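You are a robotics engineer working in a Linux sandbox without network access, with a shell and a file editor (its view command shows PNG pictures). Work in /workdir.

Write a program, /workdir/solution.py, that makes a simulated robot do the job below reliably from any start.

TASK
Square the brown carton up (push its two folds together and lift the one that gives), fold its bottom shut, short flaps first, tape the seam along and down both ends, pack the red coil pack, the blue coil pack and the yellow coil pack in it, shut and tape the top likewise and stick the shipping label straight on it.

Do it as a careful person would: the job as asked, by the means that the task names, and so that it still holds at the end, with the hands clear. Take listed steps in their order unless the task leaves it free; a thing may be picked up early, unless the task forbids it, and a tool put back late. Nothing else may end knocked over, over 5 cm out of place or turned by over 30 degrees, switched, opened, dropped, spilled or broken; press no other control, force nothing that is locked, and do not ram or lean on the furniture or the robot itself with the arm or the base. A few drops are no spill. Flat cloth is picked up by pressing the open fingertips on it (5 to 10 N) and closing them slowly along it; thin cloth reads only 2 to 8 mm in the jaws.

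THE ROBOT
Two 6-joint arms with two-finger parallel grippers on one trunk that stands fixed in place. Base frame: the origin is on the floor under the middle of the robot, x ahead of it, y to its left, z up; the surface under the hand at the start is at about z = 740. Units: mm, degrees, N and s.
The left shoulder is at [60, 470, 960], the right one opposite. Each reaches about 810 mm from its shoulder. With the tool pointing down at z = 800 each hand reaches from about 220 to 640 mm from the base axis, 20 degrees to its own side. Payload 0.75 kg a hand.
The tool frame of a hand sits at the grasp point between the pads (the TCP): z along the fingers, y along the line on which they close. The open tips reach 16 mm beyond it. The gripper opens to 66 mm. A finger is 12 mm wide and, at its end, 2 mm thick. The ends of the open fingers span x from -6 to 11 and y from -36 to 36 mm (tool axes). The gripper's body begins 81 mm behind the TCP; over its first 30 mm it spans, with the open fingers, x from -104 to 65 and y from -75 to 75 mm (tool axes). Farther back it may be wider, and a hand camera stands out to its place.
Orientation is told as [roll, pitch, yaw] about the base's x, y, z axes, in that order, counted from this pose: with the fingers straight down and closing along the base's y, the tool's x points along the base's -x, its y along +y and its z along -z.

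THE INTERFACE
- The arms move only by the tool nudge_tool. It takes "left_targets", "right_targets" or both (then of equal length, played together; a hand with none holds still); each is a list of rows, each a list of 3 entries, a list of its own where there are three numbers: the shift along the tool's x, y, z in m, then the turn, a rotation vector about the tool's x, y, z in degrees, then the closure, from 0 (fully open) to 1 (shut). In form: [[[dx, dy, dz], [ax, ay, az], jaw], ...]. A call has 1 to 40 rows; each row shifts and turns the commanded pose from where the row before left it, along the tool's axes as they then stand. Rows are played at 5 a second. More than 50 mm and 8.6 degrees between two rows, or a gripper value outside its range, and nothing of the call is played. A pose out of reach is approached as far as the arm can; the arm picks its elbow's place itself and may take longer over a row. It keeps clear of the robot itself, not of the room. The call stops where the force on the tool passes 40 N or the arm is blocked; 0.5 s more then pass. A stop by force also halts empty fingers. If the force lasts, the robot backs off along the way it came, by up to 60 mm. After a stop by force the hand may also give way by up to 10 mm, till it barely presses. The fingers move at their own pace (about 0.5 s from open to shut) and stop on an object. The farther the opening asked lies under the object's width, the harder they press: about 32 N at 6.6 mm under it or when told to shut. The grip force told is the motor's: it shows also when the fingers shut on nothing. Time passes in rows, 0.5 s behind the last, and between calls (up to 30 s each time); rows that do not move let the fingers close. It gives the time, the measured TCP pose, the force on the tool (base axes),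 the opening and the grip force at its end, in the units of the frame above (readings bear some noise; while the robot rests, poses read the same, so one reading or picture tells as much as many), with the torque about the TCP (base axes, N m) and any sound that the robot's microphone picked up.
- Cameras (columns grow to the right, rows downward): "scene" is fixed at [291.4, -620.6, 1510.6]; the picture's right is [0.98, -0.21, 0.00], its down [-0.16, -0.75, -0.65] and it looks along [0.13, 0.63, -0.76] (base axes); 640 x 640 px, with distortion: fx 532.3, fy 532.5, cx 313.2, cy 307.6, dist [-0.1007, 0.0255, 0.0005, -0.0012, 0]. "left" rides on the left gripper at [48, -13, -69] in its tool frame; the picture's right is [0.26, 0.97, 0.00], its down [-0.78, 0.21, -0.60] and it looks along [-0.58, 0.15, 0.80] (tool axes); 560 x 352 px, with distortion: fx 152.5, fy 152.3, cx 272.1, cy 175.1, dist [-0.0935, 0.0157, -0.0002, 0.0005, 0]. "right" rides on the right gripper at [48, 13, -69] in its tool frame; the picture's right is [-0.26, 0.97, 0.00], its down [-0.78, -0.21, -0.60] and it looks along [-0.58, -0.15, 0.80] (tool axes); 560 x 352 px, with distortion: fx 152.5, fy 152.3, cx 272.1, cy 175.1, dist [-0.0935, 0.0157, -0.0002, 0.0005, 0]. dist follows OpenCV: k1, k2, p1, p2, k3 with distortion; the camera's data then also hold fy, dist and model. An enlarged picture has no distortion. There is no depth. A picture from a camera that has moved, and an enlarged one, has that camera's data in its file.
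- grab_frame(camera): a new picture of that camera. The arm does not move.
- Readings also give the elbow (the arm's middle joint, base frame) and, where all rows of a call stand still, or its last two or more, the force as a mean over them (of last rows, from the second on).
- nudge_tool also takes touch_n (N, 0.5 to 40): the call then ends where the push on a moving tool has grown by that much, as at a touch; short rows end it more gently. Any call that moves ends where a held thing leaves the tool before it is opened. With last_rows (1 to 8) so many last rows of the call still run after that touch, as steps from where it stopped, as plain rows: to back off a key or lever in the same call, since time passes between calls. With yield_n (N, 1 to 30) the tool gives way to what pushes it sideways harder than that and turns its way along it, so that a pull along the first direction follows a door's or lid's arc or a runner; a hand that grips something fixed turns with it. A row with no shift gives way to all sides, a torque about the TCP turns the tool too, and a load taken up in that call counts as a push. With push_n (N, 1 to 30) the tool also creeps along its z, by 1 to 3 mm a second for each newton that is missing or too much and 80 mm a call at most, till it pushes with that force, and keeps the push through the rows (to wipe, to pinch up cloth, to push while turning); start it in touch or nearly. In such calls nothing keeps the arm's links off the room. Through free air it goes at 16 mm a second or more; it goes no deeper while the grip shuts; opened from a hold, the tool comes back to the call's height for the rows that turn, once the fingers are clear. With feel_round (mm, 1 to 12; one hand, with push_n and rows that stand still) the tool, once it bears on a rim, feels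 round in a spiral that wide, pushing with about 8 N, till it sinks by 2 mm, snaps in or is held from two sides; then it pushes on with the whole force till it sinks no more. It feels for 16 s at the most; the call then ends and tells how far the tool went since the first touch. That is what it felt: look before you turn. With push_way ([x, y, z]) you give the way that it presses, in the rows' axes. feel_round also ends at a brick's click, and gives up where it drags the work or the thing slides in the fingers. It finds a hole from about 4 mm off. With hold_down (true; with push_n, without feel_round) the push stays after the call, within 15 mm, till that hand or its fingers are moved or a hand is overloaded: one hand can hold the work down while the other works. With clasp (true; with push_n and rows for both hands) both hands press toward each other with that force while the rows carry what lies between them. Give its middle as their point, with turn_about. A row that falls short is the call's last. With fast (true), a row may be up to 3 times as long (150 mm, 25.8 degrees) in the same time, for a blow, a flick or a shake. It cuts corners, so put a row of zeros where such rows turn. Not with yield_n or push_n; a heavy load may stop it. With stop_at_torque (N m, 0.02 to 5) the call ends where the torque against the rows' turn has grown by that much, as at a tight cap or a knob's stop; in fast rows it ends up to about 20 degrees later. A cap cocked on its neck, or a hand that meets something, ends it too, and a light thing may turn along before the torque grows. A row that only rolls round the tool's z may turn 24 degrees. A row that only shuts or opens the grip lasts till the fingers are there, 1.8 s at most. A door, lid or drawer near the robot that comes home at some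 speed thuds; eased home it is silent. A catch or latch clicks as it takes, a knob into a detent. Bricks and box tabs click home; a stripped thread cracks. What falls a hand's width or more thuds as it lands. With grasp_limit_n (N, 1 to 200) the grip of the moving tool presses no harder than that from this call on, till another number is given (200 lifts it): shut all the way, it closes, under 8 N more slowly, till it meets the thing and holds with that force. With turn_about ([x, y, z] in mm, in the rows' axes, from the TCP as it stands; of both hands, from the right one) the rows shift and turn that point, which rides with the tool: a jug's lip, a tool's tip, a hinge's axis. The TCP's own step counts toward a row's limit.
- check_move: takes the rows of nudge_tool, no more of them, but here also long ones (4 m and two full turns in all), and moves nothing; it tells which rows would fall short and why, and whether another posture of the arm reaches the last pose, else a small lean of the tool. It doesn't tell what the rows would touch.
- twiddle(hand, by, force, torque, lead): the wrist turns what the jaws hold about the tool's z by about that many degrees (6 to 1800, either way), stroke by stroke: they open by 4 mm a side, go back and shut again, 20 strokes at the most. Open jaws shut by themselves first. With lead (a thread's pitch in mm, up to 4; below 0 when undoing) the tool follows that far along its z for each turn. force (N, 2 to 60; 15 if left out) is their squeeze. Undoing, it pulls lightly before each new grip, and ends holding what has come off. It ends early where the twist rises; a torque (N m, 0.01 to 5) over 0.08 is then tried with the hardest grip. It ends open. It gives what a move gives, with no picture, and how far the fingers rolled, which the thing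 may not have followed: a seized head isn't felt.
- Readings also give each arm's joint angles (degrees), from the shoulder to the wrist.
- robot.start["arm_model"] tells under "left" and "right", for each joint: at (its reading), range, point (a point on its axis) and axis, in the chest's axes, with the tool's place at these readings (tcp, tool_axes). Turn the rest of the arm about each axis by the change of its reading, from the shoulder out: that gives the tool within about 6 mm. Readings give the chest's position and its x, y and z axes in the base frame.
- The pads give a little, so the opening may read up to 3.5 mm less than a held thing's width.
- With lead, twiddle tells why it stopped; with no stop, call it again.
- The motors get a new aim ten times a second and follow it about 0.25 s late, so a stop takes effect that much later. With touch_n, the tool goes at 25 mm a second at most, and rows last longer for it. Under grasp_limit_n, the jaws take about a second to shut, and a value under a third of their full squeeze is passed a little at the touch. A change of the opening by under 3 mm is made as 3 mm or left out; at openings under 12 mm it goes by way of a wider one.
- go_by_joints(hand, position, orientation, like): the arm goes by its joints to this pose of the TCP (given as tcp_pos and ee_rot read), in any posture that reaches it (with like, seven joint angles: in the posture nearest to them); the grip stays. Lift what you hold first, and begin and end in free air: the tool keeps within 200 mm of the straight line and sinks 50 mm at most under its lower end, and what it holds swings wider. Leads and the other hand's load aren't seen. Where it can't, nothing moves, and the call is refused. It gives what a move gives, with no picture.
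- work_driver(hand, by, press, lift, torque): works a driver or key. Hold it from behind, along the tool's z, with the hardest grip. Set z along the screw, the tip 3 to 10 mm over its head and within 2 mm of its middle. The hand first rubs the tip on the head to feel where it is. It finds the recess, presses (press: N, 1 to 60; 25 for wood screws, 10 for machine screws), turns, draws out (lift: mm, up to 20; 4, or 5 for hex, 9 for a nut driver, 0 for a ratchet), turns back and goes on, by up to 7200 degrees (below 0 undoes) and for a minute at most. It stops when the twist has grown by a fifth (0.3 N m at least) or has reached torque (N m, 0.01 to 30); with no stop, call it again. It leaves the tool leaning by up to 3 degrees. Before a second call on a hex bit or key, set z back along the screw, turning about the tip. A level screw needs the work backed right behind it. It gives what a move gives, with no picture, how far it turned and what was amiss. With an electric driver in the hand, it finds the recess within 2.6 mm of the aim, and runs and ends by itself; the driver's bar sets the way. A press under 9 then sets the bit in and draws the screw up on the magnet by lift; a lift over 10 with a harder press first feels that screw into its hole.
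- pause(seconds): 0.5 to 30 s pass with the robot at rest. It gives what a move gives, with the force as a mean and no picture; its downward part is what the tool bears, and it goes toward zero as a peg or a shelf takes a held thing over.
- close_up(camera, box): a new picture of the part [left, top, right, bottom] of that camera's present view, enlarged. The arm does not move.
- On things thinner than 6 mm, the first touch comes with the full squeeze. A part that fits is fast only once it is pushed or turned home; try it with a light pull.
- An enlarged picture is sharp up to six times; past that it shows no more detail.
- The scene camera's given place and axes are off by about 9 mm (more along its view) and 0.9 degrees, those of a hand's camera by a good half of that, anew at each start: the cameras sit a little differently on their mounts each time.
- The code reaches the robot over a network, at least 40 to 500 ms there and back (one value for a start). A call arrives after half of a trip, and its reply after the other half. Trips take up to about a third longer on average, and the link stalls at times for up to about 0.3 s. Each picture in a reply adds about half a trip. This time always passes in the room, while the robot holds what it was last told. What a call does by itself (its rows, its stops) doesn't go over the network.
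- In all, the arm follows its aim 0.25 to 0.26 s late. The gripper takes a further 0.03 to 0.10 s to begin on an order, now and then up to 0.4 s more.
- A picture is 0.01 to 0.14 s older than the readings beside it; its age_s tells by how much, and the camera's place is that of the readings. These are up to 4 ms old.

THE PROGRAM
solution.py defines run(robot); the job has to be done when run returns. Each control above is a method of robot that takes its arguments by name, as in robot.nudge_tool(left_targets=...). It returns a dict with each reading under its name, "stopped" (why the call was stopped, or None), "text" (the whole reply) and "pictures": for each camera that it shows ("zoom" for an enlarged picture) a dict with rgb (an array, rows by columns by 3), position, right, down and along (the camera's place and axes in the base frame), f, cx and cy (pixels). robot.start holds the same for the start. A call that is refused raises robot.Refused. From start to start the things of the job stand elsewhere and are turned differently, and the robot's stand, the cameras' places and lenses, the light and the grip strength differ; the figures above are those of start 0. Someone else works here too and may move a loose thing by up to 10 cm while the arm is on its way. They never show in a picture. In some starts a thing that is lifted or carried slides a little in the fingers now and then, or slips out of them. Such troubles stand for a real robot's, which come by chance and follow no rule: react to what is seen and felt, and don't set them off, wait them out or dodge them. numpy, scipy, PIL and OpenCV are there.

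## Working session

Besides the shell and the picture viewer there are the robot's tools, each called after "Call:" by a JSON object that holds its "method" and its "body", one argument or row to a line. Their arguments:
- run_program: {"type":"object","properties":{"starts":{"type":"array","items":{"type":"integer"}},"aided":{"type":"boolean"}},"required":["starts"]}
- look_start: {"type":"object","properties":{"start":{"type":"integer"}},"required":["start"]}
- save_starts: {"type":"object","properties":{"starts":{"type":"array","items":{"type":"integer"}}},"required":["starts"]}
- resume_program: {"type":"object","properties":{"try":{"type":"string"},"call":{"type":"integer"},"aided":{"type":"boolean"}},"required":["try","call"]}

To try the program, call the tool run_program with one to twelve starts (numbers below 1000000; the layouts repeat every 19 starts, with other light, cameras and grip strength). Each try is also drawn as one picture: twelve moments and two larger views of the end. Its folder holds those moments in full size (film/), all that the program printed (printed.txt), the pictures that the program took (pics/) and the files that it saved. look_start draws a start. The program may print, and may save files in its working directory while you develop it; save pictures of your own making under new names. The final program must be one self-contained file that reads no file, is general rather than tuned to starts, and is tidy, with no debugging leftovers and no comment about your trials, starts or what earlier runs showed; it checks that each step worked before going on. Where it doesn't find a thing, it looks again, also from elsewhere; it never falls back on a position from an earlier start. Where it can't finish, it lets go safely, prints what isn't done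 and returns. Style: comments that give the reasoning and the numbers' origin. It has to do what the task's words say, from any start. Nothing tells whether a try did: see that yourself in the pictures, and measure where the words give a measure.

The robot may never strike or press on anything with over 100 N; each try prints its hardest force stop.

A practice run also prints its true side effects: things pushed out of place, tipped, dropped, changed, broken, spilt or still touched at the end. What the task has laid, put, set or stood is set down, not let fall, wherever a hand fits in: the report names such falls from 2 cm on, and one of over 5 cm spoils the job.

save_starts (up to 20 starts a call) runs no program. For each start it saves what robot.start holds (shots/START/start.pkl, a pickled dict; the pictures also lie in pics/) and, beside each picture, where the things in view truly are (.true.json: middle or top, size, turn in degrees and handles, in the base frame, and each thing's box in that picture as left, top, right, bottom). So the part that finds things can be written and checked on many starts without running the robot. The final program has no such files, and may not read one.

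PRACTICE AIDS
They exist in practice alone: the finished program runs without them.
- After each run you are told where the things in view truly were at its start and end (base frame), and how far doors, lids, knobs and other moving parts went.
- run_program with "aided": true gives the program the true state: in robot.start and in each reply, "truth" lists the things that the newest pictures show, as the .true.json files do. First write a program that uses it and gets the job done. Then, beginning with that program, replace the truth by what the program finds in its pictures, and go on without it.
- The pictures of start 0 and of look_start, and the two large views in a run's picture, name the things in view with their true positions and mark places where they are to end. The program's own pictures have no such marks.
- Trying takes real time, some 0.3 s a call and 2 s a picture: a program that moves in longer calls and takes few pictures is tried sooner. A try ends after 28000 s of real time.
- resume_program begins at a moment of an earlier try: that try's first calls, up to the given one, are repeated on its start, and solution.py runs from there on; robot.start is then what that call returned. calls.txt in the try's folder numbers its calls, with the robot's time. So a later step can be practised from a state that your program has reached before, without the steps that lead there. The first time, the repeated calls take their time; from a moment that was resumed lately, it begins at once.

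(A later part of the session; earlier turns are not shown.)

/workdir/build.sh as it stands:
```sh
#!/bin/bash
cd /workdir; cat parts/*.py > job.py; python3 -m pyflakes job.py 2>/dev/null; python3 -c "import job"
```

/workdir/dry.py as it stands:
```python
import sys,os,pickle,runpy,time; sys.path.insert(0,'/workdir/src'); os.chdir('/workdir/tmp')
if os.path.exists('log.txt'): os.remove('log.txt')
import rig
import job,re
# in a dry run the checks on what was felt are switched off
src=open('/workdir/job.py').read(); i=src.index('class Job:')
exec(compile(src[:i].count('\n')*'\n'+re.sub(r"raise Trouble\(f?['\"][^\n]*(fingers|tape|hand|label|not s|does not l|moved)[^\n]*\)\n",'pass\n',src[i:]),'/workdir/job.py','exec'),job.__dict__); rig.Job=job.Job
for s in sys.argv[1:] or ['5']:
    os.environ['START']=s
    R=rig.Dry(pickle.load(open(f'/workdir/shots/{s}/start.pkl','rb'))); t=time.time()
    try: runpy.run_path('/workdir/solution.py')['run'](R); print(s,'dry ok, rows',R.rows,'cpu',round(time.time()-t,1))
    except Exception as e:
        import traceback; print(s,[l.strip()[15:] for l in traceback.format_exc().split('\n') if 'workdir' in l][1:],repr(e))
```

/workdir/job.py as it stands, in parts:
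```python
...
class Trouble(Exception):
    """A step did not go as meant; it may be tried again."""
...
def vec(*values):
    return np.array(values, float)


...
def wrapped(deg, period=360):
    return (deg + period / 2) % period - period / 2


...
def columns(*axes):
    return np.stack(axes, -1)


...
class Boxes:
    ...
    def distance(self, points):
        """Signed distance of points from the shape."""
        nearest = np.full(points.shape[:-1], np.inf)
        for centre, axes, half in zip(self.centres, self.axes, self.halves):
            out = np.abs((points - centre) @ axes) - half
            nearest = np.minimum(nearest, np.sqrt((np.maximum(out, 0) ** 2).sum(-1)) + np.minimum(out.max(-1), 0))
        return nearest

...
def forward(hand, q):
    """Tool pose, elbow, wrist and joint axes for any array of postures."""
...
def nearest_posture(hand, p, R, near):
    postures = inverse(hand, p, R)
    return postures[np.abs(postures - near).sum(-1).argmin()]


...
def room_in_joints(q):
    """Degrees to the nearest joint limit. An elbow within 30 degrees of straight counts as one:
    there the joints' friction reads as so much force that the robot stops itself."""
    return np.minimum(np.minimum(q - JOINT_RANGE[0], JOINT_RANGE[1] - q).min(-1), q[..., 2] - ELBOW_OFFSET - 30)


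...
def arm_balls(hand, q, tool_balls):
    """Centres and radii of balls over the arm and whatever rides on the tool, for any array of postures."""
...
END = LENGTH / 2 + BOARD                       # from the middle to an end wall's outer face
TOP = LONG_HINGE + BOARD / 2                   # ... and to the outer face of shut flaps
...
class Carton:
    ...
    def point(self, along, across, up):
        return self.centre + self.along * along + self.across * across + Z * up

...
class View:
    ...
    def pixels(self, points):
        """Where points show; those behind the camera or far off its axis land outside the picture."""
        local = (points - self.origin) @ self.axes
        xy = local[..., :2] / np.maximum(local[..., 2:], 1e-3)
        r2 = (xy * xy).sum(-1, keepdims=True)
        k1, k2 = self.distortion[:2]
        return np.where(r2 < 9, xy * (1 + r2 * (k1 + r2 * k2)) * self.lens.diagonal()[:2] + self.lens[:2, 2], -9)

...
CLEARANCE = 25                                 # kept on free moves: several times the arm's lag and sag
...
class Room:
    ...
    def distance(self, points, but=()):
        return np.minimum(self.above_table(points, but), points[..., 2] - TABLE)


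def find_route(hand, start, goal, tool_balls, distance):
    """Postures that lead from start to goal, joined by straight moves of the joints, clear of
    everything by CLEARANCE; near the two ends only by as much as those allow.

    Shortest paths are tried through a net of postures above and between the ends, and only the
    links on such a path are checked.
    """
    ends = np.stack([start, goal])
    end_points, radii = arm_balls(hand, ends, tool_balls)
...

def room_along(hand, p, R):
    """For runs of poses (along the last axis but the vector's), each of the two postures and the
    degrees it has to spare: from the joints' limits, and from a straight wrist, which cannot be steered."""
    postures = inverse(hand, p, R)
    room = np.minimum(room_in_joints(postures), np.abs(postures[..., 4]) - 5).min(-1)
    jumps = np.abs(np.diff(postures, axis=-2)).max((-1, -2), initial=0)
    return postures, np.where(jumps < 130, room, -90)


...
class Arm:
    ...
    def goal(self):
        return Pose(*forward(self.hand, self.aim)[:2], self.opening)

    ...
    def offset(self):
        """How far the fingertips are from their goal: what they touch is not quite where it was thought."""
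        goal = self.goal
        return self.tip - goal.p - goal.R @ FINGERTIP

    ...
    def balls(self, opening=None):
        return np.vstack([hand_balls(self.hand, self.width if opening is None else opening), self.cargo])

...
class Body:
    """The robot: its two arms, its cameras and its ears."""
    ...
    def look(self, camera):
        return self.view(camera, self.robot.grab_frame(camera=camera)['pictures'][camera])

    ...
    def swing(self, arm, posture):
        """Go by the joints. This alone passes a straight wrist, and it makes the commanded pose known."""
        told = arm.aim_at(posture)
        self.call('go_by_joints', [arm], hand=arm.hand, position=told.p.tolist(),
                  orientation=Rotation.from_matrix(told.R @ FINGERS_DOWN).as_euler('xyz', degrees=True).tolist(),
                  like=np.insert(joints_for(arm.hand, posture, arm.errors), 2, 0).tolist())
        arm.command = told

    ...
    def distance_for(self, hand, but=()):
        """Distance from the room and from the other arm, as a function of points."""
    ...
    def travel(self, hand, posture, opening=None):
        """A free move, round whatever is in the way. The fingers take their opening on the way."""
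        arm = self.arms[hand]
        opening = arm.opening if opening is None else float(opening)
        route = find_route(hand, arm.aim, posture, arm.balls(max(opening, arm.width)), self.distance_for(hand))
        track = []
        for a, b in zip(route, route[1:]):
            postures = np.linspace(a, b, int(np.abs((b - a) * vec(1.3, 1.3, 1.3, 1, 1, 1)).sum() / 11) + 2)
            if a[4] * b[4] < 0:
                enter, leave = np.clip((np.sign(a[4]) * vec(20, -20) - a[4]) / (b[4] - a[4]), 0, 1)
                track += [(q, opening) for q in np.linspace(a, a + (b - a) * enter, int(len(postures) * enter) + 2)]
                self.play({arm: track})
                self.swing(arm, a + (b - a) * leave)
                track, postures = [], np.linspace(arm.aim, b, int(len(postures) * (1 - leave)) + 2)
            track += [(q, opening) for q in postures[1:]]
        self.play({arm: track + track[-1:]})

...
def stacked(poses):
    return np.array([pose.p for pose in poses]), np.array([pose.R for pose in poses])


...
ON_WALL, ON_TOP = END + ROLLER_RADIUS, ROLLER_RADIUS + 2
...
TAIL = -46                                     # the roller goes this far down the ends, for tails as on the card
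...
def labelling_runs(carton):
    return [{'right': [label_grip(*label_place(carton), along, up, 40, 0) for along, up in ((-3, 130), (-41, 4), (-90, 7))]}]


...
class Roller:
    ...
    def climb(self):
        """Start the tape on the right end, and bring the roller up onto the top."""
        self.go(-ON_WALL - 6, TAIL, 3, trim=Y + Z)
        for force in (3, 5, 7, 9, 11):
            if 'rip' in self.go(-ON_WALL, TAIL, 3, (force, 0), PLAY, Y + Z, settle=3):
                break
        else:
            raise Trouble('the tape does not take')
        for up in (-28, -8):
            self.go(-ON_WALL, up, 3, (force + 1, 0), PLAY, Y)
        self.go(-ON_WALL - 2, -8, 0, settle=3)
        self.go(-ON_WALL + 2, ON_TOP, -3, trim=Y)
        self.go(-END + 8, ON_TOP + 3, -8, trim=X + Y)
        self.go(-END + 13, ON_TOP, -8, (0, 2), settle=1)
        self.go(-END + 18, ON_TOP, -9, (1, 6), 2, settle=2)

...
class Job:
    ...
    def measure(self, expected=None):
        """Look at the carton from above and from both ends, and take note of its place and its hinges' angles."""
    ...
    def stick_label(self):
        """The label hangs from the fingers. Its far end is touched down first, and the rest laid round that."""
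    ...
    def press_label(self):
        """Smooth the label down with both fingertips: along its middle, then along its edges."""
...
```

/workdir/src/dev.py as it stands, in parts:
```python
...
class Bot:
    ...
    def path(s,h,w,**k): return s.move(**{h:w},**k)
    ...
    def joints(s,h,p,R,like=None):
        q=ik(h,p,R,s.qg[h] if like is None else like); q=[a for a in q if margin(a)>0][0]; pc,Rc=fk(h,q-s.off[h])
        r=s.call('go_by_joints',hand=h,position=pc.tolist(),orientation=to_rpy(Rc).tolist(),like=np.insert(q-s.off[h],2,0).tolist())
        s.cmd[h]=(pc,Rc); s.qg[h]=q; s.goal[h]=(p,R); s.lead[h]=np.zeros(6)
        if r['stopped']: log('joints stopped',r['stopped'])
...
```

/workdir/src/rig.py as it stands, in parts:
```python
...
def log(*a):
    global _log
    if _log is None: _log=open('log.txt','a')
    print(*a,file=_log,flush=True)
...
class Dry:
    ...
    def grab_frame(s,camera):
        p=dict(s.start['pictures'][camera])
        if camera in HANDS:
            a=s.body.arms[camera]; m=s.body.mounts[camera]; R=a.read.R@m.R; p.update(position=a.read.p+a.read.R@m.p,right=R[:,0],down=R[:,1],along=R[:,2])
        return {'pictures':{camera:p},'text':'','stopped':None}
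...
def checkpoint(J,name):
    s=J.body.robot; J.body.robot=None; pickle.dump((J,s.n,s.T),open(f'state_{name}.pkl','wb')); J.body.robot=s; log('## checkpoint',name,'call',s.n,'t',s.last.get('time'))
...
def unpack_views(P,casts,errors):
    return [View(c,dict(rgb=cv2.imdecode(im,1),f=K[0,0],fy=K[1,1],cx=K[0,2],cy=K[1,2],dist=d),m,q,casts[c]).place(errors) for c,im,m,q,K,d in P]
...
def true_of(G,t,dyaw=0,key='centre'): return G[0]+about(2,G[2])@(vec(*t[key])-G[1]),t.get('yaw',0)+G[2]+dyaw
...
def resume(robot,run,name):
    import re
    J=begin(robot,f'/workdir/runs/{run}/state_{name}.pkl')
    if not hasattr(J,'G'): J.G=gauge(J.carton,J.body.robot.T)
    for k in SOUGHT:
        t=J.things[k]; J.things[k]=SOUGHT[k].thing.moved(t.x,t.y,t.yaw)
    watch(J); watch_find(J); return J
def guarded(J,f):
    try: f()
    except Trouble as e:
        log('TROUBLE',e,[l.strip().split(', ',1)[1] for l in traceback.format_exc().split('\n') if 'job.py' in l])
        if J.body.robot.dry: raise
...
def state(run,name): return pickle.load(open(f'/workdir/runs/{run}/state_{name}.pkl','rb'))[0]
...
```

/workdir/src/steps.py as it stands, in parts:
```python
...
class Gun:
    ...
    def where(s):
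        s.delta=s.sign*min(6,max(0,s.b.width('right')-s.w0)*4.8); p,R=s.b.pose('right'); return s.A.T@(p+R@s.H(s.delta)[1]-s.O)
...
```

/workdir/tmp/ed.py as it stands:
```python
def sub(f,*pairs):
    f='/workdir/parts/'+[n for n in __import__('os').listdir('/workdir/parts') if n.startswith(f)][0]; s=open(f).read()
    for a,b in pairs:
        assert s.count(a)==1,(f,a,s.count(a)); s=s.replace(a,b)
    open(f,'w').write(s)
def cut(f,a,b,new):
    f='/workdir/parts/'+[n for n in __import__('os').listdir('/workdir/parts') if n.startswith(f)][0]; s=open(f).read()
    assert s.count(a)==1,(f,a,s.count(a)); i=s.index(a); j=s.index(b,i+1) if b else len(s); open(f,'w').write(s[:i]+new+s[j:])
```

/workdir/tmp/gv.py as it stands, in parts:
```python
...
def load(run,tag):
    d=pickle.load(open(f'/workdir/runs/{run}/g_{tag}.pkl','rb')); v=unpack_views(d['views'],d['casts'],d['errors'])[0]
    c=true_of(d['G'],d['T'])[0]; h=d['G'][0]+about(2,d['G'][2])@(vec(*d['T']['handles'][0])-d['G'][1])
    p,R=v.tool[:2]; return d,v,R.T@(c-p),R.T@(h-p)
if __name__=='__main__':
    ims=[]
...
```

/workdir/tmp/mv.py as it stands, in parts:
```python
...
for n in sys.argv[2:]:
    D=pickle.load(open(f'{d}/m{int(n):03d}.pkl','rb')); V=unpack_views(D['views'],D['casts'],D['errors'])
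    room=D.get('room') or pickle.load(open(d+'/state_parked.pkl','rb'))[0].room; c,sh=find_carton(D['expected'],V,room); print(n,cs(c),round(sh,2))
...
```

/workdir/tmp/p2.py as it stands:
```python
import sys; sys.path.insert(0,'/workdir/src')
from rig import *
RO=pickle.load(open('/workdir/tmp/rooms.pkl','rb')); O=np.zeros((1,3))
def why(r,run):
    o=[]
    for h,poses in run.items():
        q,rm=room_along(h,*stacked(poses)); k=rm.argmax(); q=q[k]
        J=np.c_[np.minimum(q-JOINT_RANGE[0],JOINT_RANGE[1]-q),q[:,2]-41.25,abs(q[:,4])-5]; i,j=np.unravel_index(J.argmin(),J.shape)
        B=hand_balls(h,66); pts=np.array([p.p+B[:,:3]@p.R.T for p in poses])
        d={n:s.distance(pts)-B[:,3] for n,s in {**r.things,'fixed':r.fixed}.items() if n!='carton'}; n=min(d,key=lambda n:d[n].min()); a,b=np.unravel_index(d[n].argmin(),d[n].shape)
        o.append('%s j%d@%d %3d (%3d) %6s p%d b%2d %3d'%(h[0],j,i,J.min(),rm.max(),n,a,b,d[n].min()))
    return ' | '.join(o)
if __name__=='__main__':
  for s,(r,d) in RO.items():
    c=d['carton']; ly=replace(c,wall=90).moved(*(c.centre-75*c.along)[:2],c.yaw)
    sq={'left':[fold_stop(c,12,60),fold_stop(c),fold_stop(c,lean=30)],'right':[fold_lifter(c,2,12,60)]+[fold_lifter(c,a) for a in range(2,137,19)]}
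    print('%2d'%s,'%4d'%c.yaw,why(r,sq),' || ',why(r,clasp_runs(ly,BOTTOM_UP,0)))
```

```bash
cd /workdir && cat $(ls -d runs/* | tail -1)/log.txt | cut -c1-190
```

```text
[570] seen (418.6,-160.9) -90.8 w91 f[85 85 42 48] 0.84 d [ 1. -1.] true [ 418.  -162.4  792. ] -90.4 lt87 rt87 bt44 Ft46 lw90
## checkpoint folded call 570 t None
[592] seen (426.1,-184.0) -40.1 w90 f[85 84 43 47] 0.93 d [0. 3.] true [ 426.9 -184.5  792. ] -39.9 lt87 bt43 rt87 Ft45 lw90
spare [15.]
## checkpoint brought call 592 t None
[594] find red tape gun 130 (438,-674,-54) [-4.2 -1.1 -0.7]
hold [54.   1.4]
hold [71.6  2.3]
## checkpoint held call 606 t 1205.8
hold [72.   3.1]
[616] -134 -46 3 F(0, 0) lack[  4  -6 -16] tw0.0 b[  0  -4 -11] f[-13  18   2] true [-134    6  -32] lean 2 carton [  0 153   0] 
[618] heard [' snap']
[618] -128 -46 3 F(3, 0) lack[2 2 0] tw5.3 b[  0  -3 -11] f[-6  1  0] true [-129    1  -49] lean 3 carton [  0 153   0] rip snap rip
[620] heard [' snap']
[620] -128 -28 3 F(4, 0) lack[2 0 0] tw5.3 b[  0  -3 -11] f[  6 -14 -11] true [-130    3  -30] lean 3 carton [  0 153   0] snap rip
[622] -128 -8 3 F(4, 0) lack[ 2 -1  1] tw5.3 b[  0  -4 -11] f[  5 -14 -12] true [-131    2  -12] lean 2 carton [  0 153   0] rip
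[624] -130 -8 0 F(0, 0) lack[ 1 -1 -4] tw0.0 b[  0  -4 -11] f[-11  16   2] true [-134    3   -9] lean -2 carton [  0 153   0] 
[626] -126 16 -3 F(0, 0) lack[ 3 -2 -5] tw0.0 b[  0  -5 -11] f[ -2   2 -10] true [-129    5   17] lean -4 carton [  0 153   0] 
[628] -106 19 -8 F(0, 0) lack[ 1 -1 -3] tw0.0 b[  1  -6 -11] f[-8 17  4] true [-108    3   18] lean -9 carton [  0 153   0] 
[630] -101 16 -8 F(0, 2) lack[ 3  0 -4] tw0.0 b[  1  -6 -11] f[-7 12  4] true [-105    1   17] lean -10 carton [  0 153   0] rip
[632] -96 16 -9 F(1, 6) lack[-6  1 -4] tw0.0 b[  1  -6 -11] f[-7 11 15] true [-91   0  16] lean -8 carton [  0 153   0] rip
[634] -50 16 -18 F(2, 7) lack[ 9 -1 -2] tw4.3 b[  1  -6 -11] f[-3  7 11] true [-61   1  16] lean -22 carton [  0 153   0] rip
[641] 25 16 -30 F(2, 7) lack[ 2 -2 -3] tw5.3 b[  2  -8 -11] f[-4 -8 10] true [21  1 16] lean -31 carton [  0 154   0] rip rip rip rip rip
[643] 85 16 -40 F(2, 7) lack[ 5 -2 -3] tw5.8 b[  6  -9 -11] f[-8 -8  8] true [79  0 16] lean -41 carton [  0 154   0] rip rip rip
[645] 102 16 -42 F(2, 7) lack[ 2  1 -3] tw6.0 b[  6  -9 -11] f[-9 -9  8] true [98 -3 16] lean -43 carton [  0 154   0] rip
[647] 100 18 -55 F(0, 0) lack[-6  3  1] tw0.0 b[  6  -9 -11] f[-12 -12  -5] true [101  -6  17] lean -56 carton [  0 154   0] 
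[649] 126 16 -60 F(0, 0) lack[-9  6  4] tw-0.0 b[  6  -9 -11] f[-14 -13  -5] true [135 -10   7] lean -58 carton [  0 154   0] 
[651] 134 -6 -60 F(0, 0) lack[-9  3  1] tw-0.0 b[ -1  -7 -10] f[-3 -3  0] true [142  -7 -12] lean -58 carton [  0 154   0] 
[653] 128 -6 -60 F(0, 0) lack[-1  3  1] tw-0.0 b[-1 -5 -9] f[15 16 -5] true [127  -8 -11] lean -59 carton [  0 154   0] 
[655] 128 -6 -60 F(-3, 0) lack[ 1 -2 -3] tw-0.0 b[ -1  -6 -11] f[-12 -14  -5] true [127  -2  -8] lean -58 carton [  0 154   0] 
[657] 128 -6 -60 F(-6, 0) lack[2 3 5] tw-1.9 b[-1 -4 -8] f[ 8  5 -3] true [127  -5 -19] lean -56 carton [  0 154   0] 
[659] 128 -6 -60 F(-9, 0) lack[0 2 9] tw-5.3 b[-1 -2 -2] f[ 6  0 -2] true [126  -2 -19] lean -57 carton [  0 154   0] rip
[661] 128 -28 -60 F(-11, 0) lack[-1 -1 -6] tw-5.8 b[-1 -3 -2] f[ -1 -12  -3] true [126   2 -24] lean -60 carton [  0 154   0] 
[663] 128 -46 -60 F(-11, 0) lack[-1  0 -6] tw-6.0 b[-1 -3 -2] f[14  2  1] true [127   1 -44] lean -60 carton [ -1 154   0] rip
[665] 128 -46 -48 F(-9, 0) lack[ 1  0 -8] tw-6.0 b[-1 -3 -2] f[22 13 -7] true [126   0 -42] lean -48 carton [ -1 154   0] 
[667] 128 -46 -42 F(-9, 0) lack[ 2 -2 -9] tw-6.0 b[-1 -3 -2] f[21 12 -4] true [125   2 -43] lean -42 carton [ -1 154   0] 
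[669] heard [' snap']
[669] 128 -46 -36 F(-9, 0) lack[  1  -2 -10] tw-6.0 b[-1 -3 -2] f[20 12 -3] true [127   0 -41] lean -36 carton [ -1 154   0] snap
[671] 165 -36 -40 F(0, 0) lack[-14  -2   0] tw-4.3 b[-1 -3 -2] f[-11 -12  -8] true [183   1 -43] lean -33 carton [ -1 154   0] 
## checkpoint taped call 674 t 1305.5
hold [72.6 -1. ]
[682] find red tape gun 130 (443,-677,-53) [-4.  -0.2 -0. ]
[688] seen (425.5,-184.4) -39.7 w90 f[90 90 91 92] 0.85 d [-1. -0.] true [ 426.8 -185.   792. ] -40.1 lt90 rt90 bt90 Ft90 lw90
## checkpoint put call 688 t None
## checkpoint forlabel call 688 t None
[690] find shipping label 130 (675,-337,14) [-1.8 -1.5 -0.5]
## checkpoint label call 699 t 1369.2
TROUBLE refused: it found no way there; nothing moved ['line 1958, in stick_label', 'line 1583, in approach', 'line 1034, in approach', 'line 1023, in travel', 'line 941, in swing', 'line 93
```

```bash
cd /workdir && cat > tmp/u4.py <<'E'
import sys; sys.path.insert(0,'/workdir/src'); sys.path.insert(0,'/workdir/tmp')
from rig import *
from p2 import why
J=state('082_start14','label'); room=J.room; b=J.body; arm=b.right
print(arm.aim.round(),arm.goal.p.round())
poses=labelling_runs(J.carton)[0]['right']
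q,r=room_along('right',*stacked(poses)); print(r); print(q.round())
for k in (0,1):
  route=find_route('right',arm.aim,q[k,0],arm.balls(2),b.distance_for('right')); print(route.round()); print(forward('right',route).p.round())
E
python3 tmp/u4.py; tail -4 runs/082_start14/calls.txt; python3 tmp/mv.py 082 688
```

```text
[ 10.  13. 120. -12. -18.  99.] [ 574. -365.  952.]
[19.2  0.9]
[[[  18.   31.   73.   42.  104.  -33.]
  [  14.   45.   73.   38.   95.  -44.]
  [  10.   51.   61.   37.  103.  -44.]]

 [[  18.   31.   73. -138. -104.  147.]
  [  14.   45.   73. -142.  -95.  136.]
  [  10.   51.   61. -143. -103.  136.]]]
[[ 10.  13. 120. -12. -18.  99.]
 [ 11.  14.  77.  23.  46.  -2.]
 [ 18.  31.  73.  42. 104. -33.]]
[[ 574. -365.  952.]
 [ 604. -306. 1100.]
 [ 415. -221.  985.]]
[[  10.   13.  120.  -12.  -18.   99.]
 [  18.   31.   73. -138. -104.  147.]]
[[ 574. -365.  952.]
 [ 415. -221.  985.]]
698 1362.4 s nudge_tool
699 1369.2 s nudge_tool
700 1369.4 s grab_frame
701 1370.6 s nudge_tool
688 (425.5,-184.4) -39.7 w90 f[90 90 91 92] 0.85
   right 134 [-2.7 -1.5 -0.4  0.1  3.1] 1.0
   right 225 [-1.9 -1.3 -0.9 -0.3  1.4] 0.99
   left 209 [-6.2 -3.4 -1.  -0.4  3.2] 1.0
```

View /workdir/tmp/z.png

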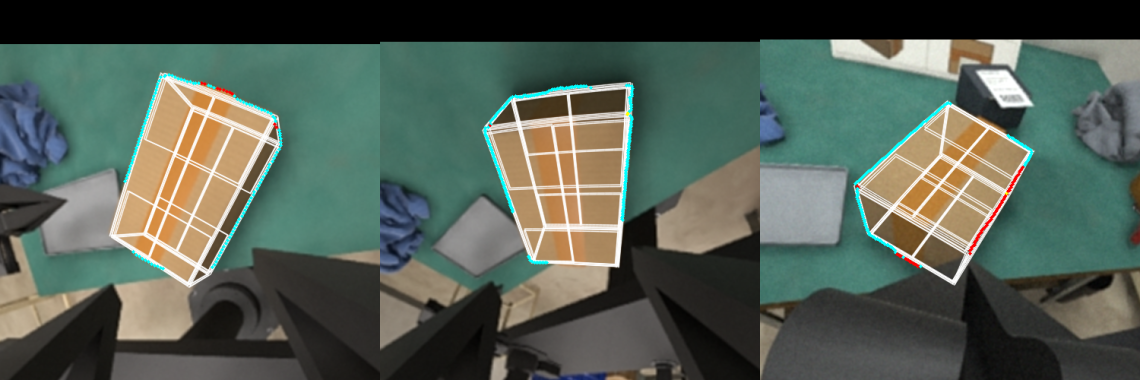

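```bash
cd /workdir && cat > tmp/tv.py <<'E'
"""tv.py RUN N.. : rectified top and end walls from the measure views"""
import sys; sys.path.insert(0,'/workdir/src')
from rig import *
def rect(v,c,o,a,b,A,B,img=None):
    P=c.point(*o)+A[None,:,None]*(c.point(*a)-c.centre)+B[:,None,None]*(c.point(*b)-c.centre)
    uv=v.pixels(P).astype(np.float32); return cv2.remap(v.rgb if img is None else img,uv[...,0],uv[...,1],cv2.INTER_LINEAR)
if __name__=='__main__':
  rows=[]
  for arg in sys.argv[1:]:
    r,n=arg.split(':'); d=sorted(glob.glob(f'/workdir/runs/{r}*'))[0]
    D=pickle.load(open(f'{d}/m{int(n):03d}.pkl','rb')); V=unpack_views(D['views'],D['casts'],D['errors']); c=D['found']
    B=np.arange(85,-85,-1.); A=np.arange(-115,115,1.); H=np.arange(0,100,1.)
    def strip(f):
        return np.hstack([np.clip(rect(V[2],c,(-END,0,TOP),(0,0,-1),(0,1,0),H[::-1],B,f(V[2]))*f.k,0,255).astype(np.uint8),rect(V[0],c,(0,0,TOP),(1,0,0),(0,1,0),A,B,f(V[0])),np.clip(rect(V[1],c,(END,0,TOP),(0,0,-1),(0,1,0),H,B,f(V[1]))*f.k,0,255).astype(np.uint8)])
    f=lambda v:v.rgb; f.k=2.
    g=lambda v:np.repeat(np.clip((-v.hues[...,1]+v.hues[...,0])*150,0,255).astype(np.uint8)[...,None],3,2); g.k=1.
    rows.append(np.hstack([strip(f),strip(g)]))
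  cv2.imwrite('/workdir/tmp/z.png',cv2.resize(np.vstack(rows),None,fx=1.3,fy=1.3)[...,::-1])
E
ls runs/077_start14/*.pkl runs/078_start14/m*.pkl | xargs -n1 basename | tr '\n' ' '; python3 tmp/tv.py 082:688 077:$(ls runs/077_start14/m*.pkl | tail -1 | grep -o '[0-9]*.pkl' | cut -d. -f1)
```

```text
m308.pkl state_held.pkl state_put.pkl state_taped.pkl m327.pkl m348.pkl m369.pkl 
```

View /workdir/tmp/z.png

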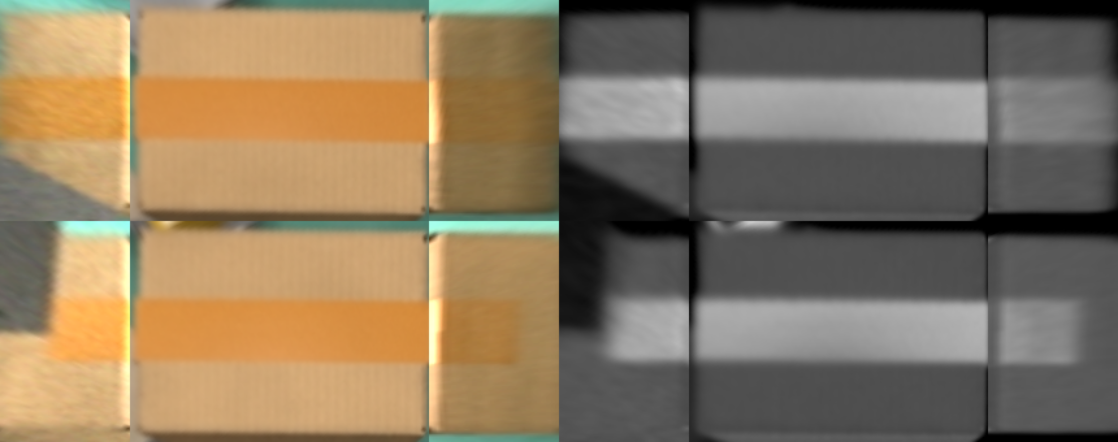

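```bash
cd /workdir && cat > solution.py <<'E'
import sys; sys.path.insert(0,'/workdir/src')
from rig import *
def run(robot):
    J=resume(robot,'082_start14','label'); body=J.body; arm=body.right
    def tr(tag,q):
        q0=arm.aim.copy()
        try: body.swing(arm,vec(*q)); log(tag,'ok',arm.joints.round(),body.robot.last['text'][:150].replace('\n','|')); return True
        except Trouble as e: log(tag,q0.round(),vec(*q).round(),e); return False
    q=arm.aim.copy()
    tr('same',q)
    tr('tiny',q+vec(0,-2,0,0,0,0))
    tr('orig',(10.6,13.6,94.5,8.8,20,39))
    tr('back',q)
    tr('q5 only',q+vec(0,0,0,0,38,0))
    tr('back',q)
    tr('q3 only',q+vec(0,0,-25,0,0,0))
    tr('q5',q+vec(0,0,-25,0,38,0))
    tr('q6',(10.6,13.6,94.5,8.8,20,39))
E
python3 dry.py 14
```

```text
14 dry ok, rows 0 cpu 0.0
```

Call:
{"method": "resume_program", "body": {
  "try": "082_start14",
  "call": 699,
  "aided": true
}}

```text
start 14: the program ran to its end; ended at 1380 s after 9 calls; force stops 0; side effects: order label is still touched; picture: runs/083_start14/film.png
truly, at the start (base frame, mm): brown carton middle [472.0, -173.0, 742.0], turned -104.0 degrees; red coil pack middle [475.0, 210.0, 766.0], turned -95.0 degrees; brown carton inside top [429.0, -163.0, 818.0], turned -104.0 degrees; blue coil pack middle [465.0, 123.0, 766.0], turned -97.0 degrees; yellow coil pack middle [455.0, 35.0, 766.0], turned -94.0 degrees; shipping label middle [683.0, -325.0, 815.0], turned -75.0 degrees; brown carton back bottom flap middle [351.0, -298.0, 751.0], turned to 0.0 degrees (shut 90.0, open 0.0); brown carton front bottom flap middle [386.0, -152.0, 742.0], turned to 0.0 degrees (shut 90.0, open 0.0); brown carton left bottom flap middle [398.0, -119.0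, 748.0], turned to 0.0 degrees (shut 90.0, open 0.0); brown carton back wall middle [437.0, -319.0, 751.0], turned to 178.0 degrees (shut 90.0, open 0.0); brown carton left wall middle [481.0, -139.0, 748.0], turned to 2.0 degrees (shut 90.0, open 0.0); grey pack tray middle [465.0, 123.0, 747.0], turned -96.0 degrees; brown carton back top flap middle [523.0, -340.0, 751.0], turned to 0.0 degrees (shut 90.0, open 0.0); brown carton front top flap middle [559.0, -194.0, 742.0], turned to 0.0 degrees (shut 90.0, open 0.0); brown carton left top flap middle [563.0, -159.0, 748.0], turned to 0.0 degrees (shut 90.0, open 0.0); label feeder middle [708.0, -318.0, 777.0], turned -75.0 degrees
truly, at the end (base frame, mm): brown carton middle [481.0, -117.0, 792.0], turned -40.0 degrees; blue coil pack middle [491.0, -212.0, 769.0], turned -41.0 degrees; shipping label middle [668.0, -336.0, 983.0], turned -47.0 degrees; brown carton left top flap middle [375.0, -129.0, 839.0], turned to 90.0 degrees (shut 90.0, open 0.0); brown carton right top flap middle [489.0, -223.0, 839.0], turned to 90.0 degrees (shut 90.0, open 0.0); brown carton left wall middle [346.0, -105.0, 792.0], turned to 89.6 degrees (shut 90.0, open 0.0); label feeder middle [708.0, -318.0, 777.0], turned -75.0 degrees; brown carton right wall middle [518.0, -248.0, 792.0], turned to 89.6 degrees (shut 90.0, open 0.0); brown carton back top flap middle [408.0, -206.0, 843.0], turned to 90.1 degrees (shut 90.0, open 0.0); brown carton front top flap middle [456.0, -146.0, 843.0], turned to 90.3 degrees (shut 90.0, open 0.0); brown carton back wall middle [383.0, -236.0, 792.0], turned to 90.4 degrees (shut 90.0, open 0.0); carton leaflet middle [935.0, -208.0, 873.0], turned -101.0 degrees; grey work shirt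 middle [688.0, -671.0, 786.0], its own corners (two of the hem, then the upper outer ends) [[783.0, -712.0, 742.0], [754.0, -695.0, 741.0], [785.0, -631.0, 770.0], [783.0, -644.0, 744.0]], the middle of its top edge [630.0, -649.0, 820.0], 12% lying open; grey pack tray middle [465.0, 123.0, 747.0], turned -96.0 degrees
truly, parts that move: brown carton back bottom flap turns from 90 (shut) to 0 (open) degrees: 0 at the start, 0 to 0 on the way, 0 at the end; brown carton front bottom flap turns from 90 (shut) to 0 (open) degrees: 0 at the start, 0 to 0 on the way, 0 at the end; brown carton left bottom flap turns from 90 (shut) to 0 (open) degrees: 0 at the start, 0 to 89.8 on the way, 89.7 at the end; brown carton back wall turns from 90 (shut) to 0 (open) degrees: 178 at the start, 90.3 to 178 on the way, 90.4 at the end; brown carton left wall turns from 90 (shut) to 0 (open) degrees: 2 at the start, 2 to 89.7 on the way, 89.6 at the end; brown carton back top flap turns from 90 (shut) to 0 (open) degrees: 0 at the start, -1.6 to 90.3 on the way, 90.1 at the end; brown carton front top flap turns from 90 (shut) to 0 (open) degrees: 0 at the start, -0.8 to 90.3 on the way, 90.3 at the end; brown carton left top flap turns from 90 (shut) to 0 (open) degrees: 0 at the start, 0 to 104.8 on the way, 90 at the end
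```

```bash
cd /workdir && cat $(ls -d runs/* | tail -1)/log.txt | cut -c1-250
```

```text
same ok [ 10.  12. 120.  -9. -21.  99.] time: 1370.1|left_tcp_pos: [195.1, -111.5, 1005.1]|left_ee_rot: [5.8, 56.3, 167.6]|left_ft_force: [-0.8, -5.4, -1.4]|left_torque: [-0.06, 0.07, -0.01]
tiny ok [ 10.  10. 120.  -9. -21.  99.] time: 1371.0|left_tcp_pos: [195.1, -111.5, 1005.2]|left_ee_rot: [5.8, 56.3, 167.6]|left_ft_force: [0.3, -5.9, -1.1]|left_torque: [-0.03, 0.02, -0.05]|
orig [ 10.  11. 120. -12. -18.  99.] [11. 14. 94.  9. 20. 39.] refused: it found no way there; nothing moved
back ok [ 10.  12. 120.  -8. -21.  98.] time: 1372.0|left_tcp_pos: [195.1, -111.5, 1005.4]|left_ee_rot: [5.8, 56.3, 167.7]|left_ft_force: [0.0, -5.0, -1.4]|left_torque: [-0.03, 0.05, -0.05]|
q5 only ok [ 10.  12. 120.  -7.  17.  98.] time: 1373.6|left_tcp_pos: [195.0, -111.2, 1005.8]|left_ee_rot: [5.9, 56.4, 167.7]|left_ft_force: [-0.1, -5.4, -1.5]|left_torque: [-0.07, 0.04, -0.02]
back ok [ 10.  12. 120.  -8. -20.  98.] time: 1375.2|left_tcp_pos: [195.0, -111.2, 1006.1]|left_ee_rot: [5.9, 56.4, 167.7]|left_ft_force: [-0.6, -5.2, -0.8]|left_torque: [-0.03, 0.05, -0.07]
q3 only ok [ 10.  12.  95.  -7. -21.  98.] time: 1376.5|left_tcp_pos: [195.0, -111.2, 1006.3]|left_ee_rot: [6.0, 56.4, 167.8]|left_ft_force: [0.1, -4.1, -0.9]|left_torque: [-0.02, 0.04, -0.01]|
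q5 ok [10. 12. 95. -7. 17. 97.] time: 1378.1|left_tcp_pos: [194.9, -111.2, 1006.5]|left_ee_rot: [6.0, 56.4, 167.8]|left_ft_force: [0.6, -4.9, -1.8]|left_torque: [-0.03, -0.01, -0.04]
q6 ok [10. 13. 94. 13. 18. 38.] time: 1379.7|left_tcp_pos: [194.9, -111.2, 1006.7]|left_ee_rot: [6.0, 56.4, 167.8]|left_ft_force: [-0.3, -5.4, -0.1]|left_torque: [-0.03, 0.02, 0.0]|l
```

```bash
cd /workdir && cat > tmp/e1.py <<'E'
import sys; sys.path.insert(0,'/workdir/tmp')
from ed import *
cut('50','def find_route(','def room_along(','''def find_route(hand, start, goal, tool_balls, distance, sway=2):
    """Postures that lead from start to goal, joined by straight moves of the joints, clear of
    everything by CLEARANCE; near the two ends only by as much as those allow. The upward direction
    in tool axes strays by at most `sway` from those at the ends.

    Shortest paths are tried through a net of postures above and between the ends, and only the
    links on such a path are checked.
    """
    ends = np.stack([start, goal])
    end_points, radii = arm_balls(hand, ends, tool_balls)
    end_room, end_ups = distance(end_points) - radii, forward(hand, ends).R[:, 2]

    def clear(postures):
        points, ups = arm_balls(hand, postures, tool_balls)[0], forward(hand, postures).R[:, 2]
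        allowed = (end_room[:, None] - 3 + 0.15 * np.linalg.norm(points - end_points[:, None], axis=-1)).min(0)
        return ((distance(points) - radii >= np.minimum(allowed, CLEARANCE)).all(1) & (points[..., 2].max(1) < 1420)
                & (np.abs(ups - np.clip(ups, end_ups.min(0), end_ups.max(0))).max(1) < sway))

    raised = [nearest_posture(hand, p + Z * up - R[:, 2] * back, R, q) for q in ends for p, R in [forward(hand, q)[:2]]
              for up, back in ((0, 0), (50, 0), (110, 0), (180, 0), (20, 50), (80, 60))]
    rng = np.random.default_rng(0)
    for scatter in (1, 1.6, 2.4):
        blends = start + rng.random((200, 1)) * (goal - start)
        nodes = np.vstack([raised, blends + rng.normal(vec(0, -8, -5, 0, 0, 0), vec(10, 12, 12, 15, 15, 15) * scatter, (200, 6))])
        # The robot may refuse to pass a straight wrist while other joints move, so that is done between twin postures.
        twins = [np.where(np.arange(6) == 4, bend, nodes[:90]) for bend in (-23, 23) if start[4] * goal[4] < 0]
        nodes = np.vstack([nodes, *twins])
        nodes = np.vstack([ends, nodes[clear(nodes) & (room_in_joints(nodes) > 3) & (np.abs(nodes[:, 4]) > 22)]])
        gaps = (nodes[:, None] - nodes) * vec(1, 1, 1, 0.6, 0.6, 0.4)
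        costs = np.linalg.norm(gaps, axis=-1) + 8
        costs[(np.outer(nodes[:, 4], nodes[:, 4]) < 0) & (np.abs(np.delete(gaps, 4, -1)).max(-1) > 0.1)] = 0
        checked = set()
        for _ in range(400):
            before = dijkstra(costs, indices=0, return_predecessors=True)[1]
            path = [1]
            while path[-1] > 0:
                path.append(before[path[-1]])
            if path[-1] < 0:
                break
            for a, b in zip(path, path[1:]):
                if (a, b) not in checked and not clear(np.linspace(nodes[a], nodes[b], int(costs[a, b] / 2))).all():
                    costs[a, b] = costs[b, a] = 0
                    break
                checked.add((a, b))
            else:
                return nodes[path[::-1]]
    raise Trouble(f'no clear way for the {hand} arm')


''')
sub('60',("        route = find_route(hand, arm.aim, posture, arm.balls(max(opening, arm.width)), self.distance_for(hand))\n",
"        route = find_route(hand, arm.aim, posture, arm.balls(max(opening, arm.width)), self.distance_for(hand),\n                           0.45 if len(arm.cargo) else 2)\n"),
('"""A free move, round whatever is in the way. The fingers take their opening on the way."""','"""A free move, round whatever is in the way; what is carried tilts by some 25 degrees at most.\n        The fingers take their opening on the way."""'))
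sub('75',("        self.go(-ON_WALL - 6, TAIL, 3, trim=Y + Z)\n","        for gap in (18, 6):\n            self.go(-ON_WALL - gap, TAIL, 3, trim=Y + Z)\n"))
E
python3 tmp/e1.py && ./build.sh && sed -i 's/arm.balls(2),b.distance_for(.right.))/arm.balls(2),b.distance_for("right"),0.45)/' tmp/u4.py && python3 tmp/u4.py | tail -16; cat > solution.py <<'E'
import sys; sys.path.insert(0,'/workdir/src')
from rig import *
def lab(J,tag):
    s=J.body.robot
    if s.dry: return
    s.grab_frame(camera='scene'); s.grab_frame(camera='right'); t=s.T['shipping label']; p,a=true_of(J.G,t,90); c=J.carton
    log(f'[{s.n}]',tag,'label in carton',((p-c.point(0,0,TOP))@columns(c.along,c.across,Z)).round(1),round(wrapped(a-c.yaw,180),1),'off',J.body.right.offset.round(),J.body.right.width,vec(*s.last.get('right_ft_force',(0,0,0))))
def run(robot):
    J=resume(robot,'082_start14','label'); body=J.body; arm=body.right
    go=job.Body.go
    def wrap(b,*a,**k): go(b,*a,**k); lab(J,'')
    job.Body.go=wrap
    def steps():
        body.look('right'); J.stick_label(); checkpoint(J,'stuck'); J.press_label(); J.measure(); checkpoint(J,'pressed')
    guarded(J,steps)
E
python3 dry.py 14
```

```text
[[ 10.  13. 120. -12. -18.  99.]
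 [  1.  11. 112.   3. -23.  64.]
 [  1.  11. 112.   3.  23.  64.]
 [ 10.  17.  76.  27.  87.   3.]
 [ 18.  31.  73.  42. 104. -33.]]
[[ 574. -365.  952.]
 [ 623. -467. 1040.]
 [ 536. -459.  910.]
 [ 485. -305. 1036.]
 [ 415. -221.  985.]]
[[  10.   13.  120.  -12.  -18.   99.]
 [  15.   15.  115.  -53.  -41.  132.]
 [  18.   31.   73. -138. -104.  147.]]
[[ 574. -365.  952.]
 [ 547. -229. 1004.]
 [ 415. -221.  985.]]
14 dry ok, rows 218 cpu 0.6
```

Call:
{"method": "resume_program", "body": {
  "try": "082_start14",
  "call": 699,
  "aided": true
}}

```text
start 14: the program ran to its end; ended at 1436 s after 59 calls; force stops 0; side effects: none; picture: runs/084_start14/film.png
truly, at the start (base frame, mm): brown carton middle [472.0, -173.0, 742.0], turned -104.0 degrees; red coil pack middle [475.0, 210.0, 766.0], turned -95.0 degrees; brown carton inside top [429.0, -163.0, 818.0], turned -104.0 degrees; blue coil pack middle [465.0, 123.0, 766.0], turned -97.0 degrees; yellow coil pack middle [455.0, 35.0, 766.0], turned -94.0 degrees; shipping label middle [683.0, -325.0, 815.0], turned -75.0 degrees; brown carton back bottom flap middle [351.0, -298.0, 751.0], turned to 0.0 degrees (shut 90.0, open 0.0); brown carton front bottom flap middle [386.0, -152.0, 742.0], turned to 0.0 degrees (shut 90.0, open 0.0); brown carton left bottom flap middle [398.0, -119.0, 748.0], turned to 0.0 degrees (shut 90.0, open 0.0); brown carton back wall middle [437.0, -319.0, 751.0], turned to 178.0 degrees (shut 90.0, open 0.0); brown carton left wall middle [481.0, -139.0, 748.0], turned to 2.0 degrees (shut 90.0, open 0.0); grey pack tray middle [465.0, 123.0, 747.0], turned -96.0 degrees; brown carton back top flap middle [523.0, -340.0, 751.0], turned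 to 0.0 degrees (shut 90.0, open 0.0); brown carton front top flap middle [559.0, -194.0, 742.0], turned to 0.0 degrees (shut 90.0, open 0.0); brown carton left top flap middle [563.0, -159.0, 748.0], turned to 0.0 degrees (shut 90.0, open 0.0); label feeder middle [708.0, -318.0, 777.0], turned -75.0 degrees
truly, at the end (base frame, mm): brown carton middle [481.0, -118.0, 792.0], turned -39.0 degrees; shipping label middle [411.0, -206.0, 845.0], turned 52.0 degrees; brown carton right top flap middle [490.0, -224.0, 839.0], turned to 89.9 degrees (shut 90.0, open 0.0); brown carton left top flap middle [376.0, -131.0, 839.0], turned to 89.9 degrees (shut 90.0, open 0.0); brown carton left wall middle [346.0, -108.0, 792.0], turned to 89.5 degrees (shut 90.0, open 0.0); brown carton back top flap middle [409.0, -208.0, 843.0], turned to 90.2 degrees (shut 90.0, open 0.0); brown carton front top flap middle [457.0, -148.0, 843.0], turned to 90.2 degrees (shut 90.0, open 0.0); brown carton right wall middle [520.0, -248.0, 792.0], turned to 89.5 degrees (shut 90.0, open 0.0); brown carton back wall middle [385.0, -238.0, 792.0], turned to 90.5 degrees (shut 90.0, open 0.0); label feeder middle [708.0, -318.0, 777.0], turned -75.0 degrees; grey pack tray middle [465.0, 123.0, 747.0], turned -96.0 degrees
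truly, parts that move: brown carton back bottom flap turns from 90 (shut) to 0 (open) degrees: 0 at the start, 0 to 0 on the way, 0 at the end; brown carton front bottom flap turns from 90 (shut) to 0 (open) degrees: 0 at the start, 0 to 0 on the way, 0 at the end; brown carton left bottom flap turns from 90 (shut) to 0 (open) degrees: 0 at the start, 0 to 0 on the way, 0 at the end; brown carton back wall turns from 90 (shut) to 0 (open) degrees: 178 at the start, 90.4 to 178 on the way, 90.5 at the end; brown carton left wall turns from 90 (shut) to 0 (open) degrees: 2 at the start, 2 to 89.6 on the way, 89.5 at the end; brown carton back top flap turns from 90 (shut) to 0 (open) degrees: 0 at the start, 0 to 90.2 on the way, 90.2 at the end; brown carton front top flap turns from 90 (shut) to 0 (open) degrees: 0 at the start, 0 to 90.3 on the way, 90.2 at the end; brown carton left top flap turns from 90 (shut) to 0 (open) degrees: 0 at the start, 0 to 90 on the way, 89.9 at the end
```

```bash
cd /workdir && cat $(ls -d runs/* | tail -1)/log.txt | cut -c1-250; python3 tmp/tv.py 084:$(ls runs/084_start14/m*.pkl | tail -1 | grep -o '[0-9]*.pkl' | cut -d. -f1)
```

```text
[708]  label in carton [-23.4 -38.7  66. ] 0.3 off [-1. -1. -1.] 0.1 [0. 0. 0.]
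[711]  label in carton [ -1.8 -35.1  12. ] 0.3 off [-0.  1.  9.] 0.1 [0. 0. 0.]
[714]  label in carton [  1.1 -35.4   8. ] 0.3 off [3. 0. 4.] 8.3 [0. 0. 0.]
[717]  label in carton [  1.8 -34.8   0. ] 0.3 off [ 1. -0.  0.] 8.3 [0. 0. 0.]
[720]  label in carton [  1.8 -34.8   0. ] 0.3 off [0. 1. 1.] 8.3 [0. 0. 0.]
## checkpoint stuck call 720 t None
[724]  label in carton [  1.8 -34.8   0. ] 0.3 off [-2.  0.  4.] 16.6 [0. 0. 0.]
[727]  label in carton [  1.8 -34.8   0. ] 0.3 off [-1.  0.  7.] 17.2 [0. 0. 0.]
[730]  label in carton [  1.8 -34.8   0. ] 0.3 off [-9. 14.  6.] 16.5 [0. 0. 0.]
[733]  label in carton [  2.5 -35.6   0. ] 1.3 off [ 2. -2.  2.] 16.2 [0. 0. 0.]
[736]  label in carton [  2.5 -35.6   0. ] 1.3 off [ 3. -1.  2.] 16.2 [0. 0. 0.]
[740]  label in carton [  2.5 -35.6   0. ] 1.3 off [-0. -1.  4.] 54.6 [0. 0. 0.]
[743]  label in carton [  2.5 -35.6   0. ] 1.3 off [ 1. -1.  7.] 55.2 [0. 0. 0.]
[746]  label in carton [  3.2 -34.9   0. ] 1.3 off [-7. 13.  6.] 54.3 [0. 0. 0.]
[749]  label in carton [  3.9 -35.7   0. ] 1.3 off [ 3. -2.  2.] 54.3 [0. 0. 0.]
[752]  label in carton [  3.9 -35.7   0. ] 1.3 off [ 2. -4.  1.] 54.3 [0. 0. 0.]
[758] seen (425.7,-186.3) -39.0 w90 f[91 90 90 94] 0.92 d [ 0. -2.] true [ 427.8 -186.5  792. ] -39.2 rt90 lt90 bt90 Ft90 lw90
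## checkpoint pressed call 758 t None
```

View /workdir/tmp/z.png

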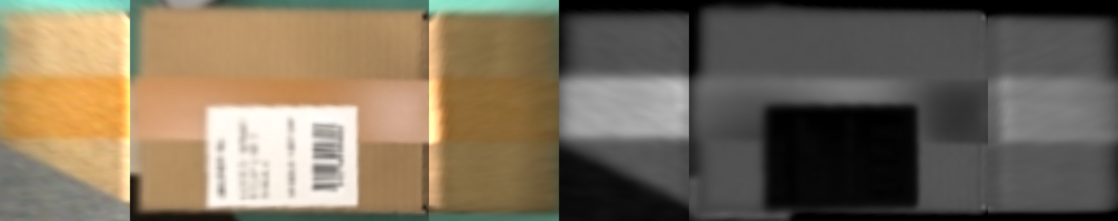

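```bash
cd /workdir
python3 - <<'E'
import cv2,glob,numpy as np
f=sorted(glob.glob('/workdir/runs/084_start14/pics/*_right.png'))
print([x.split('/')[-1] for x in f[:4]])
g=sorted(glob.glob('/workdir/runs/082_start14/pics/*_right.png'))[-3:]
cv2.imwrite('/workdir/tmp/z.png',np.vstack([np.hstack([cv2.imread(x) for x in g[:2]]),np.hstack([cv2.imread(x) for x in f[:2]])]))
E
```

```text
['771_right.png', '775_right.png', '779_right.png', '782_right.png']
```

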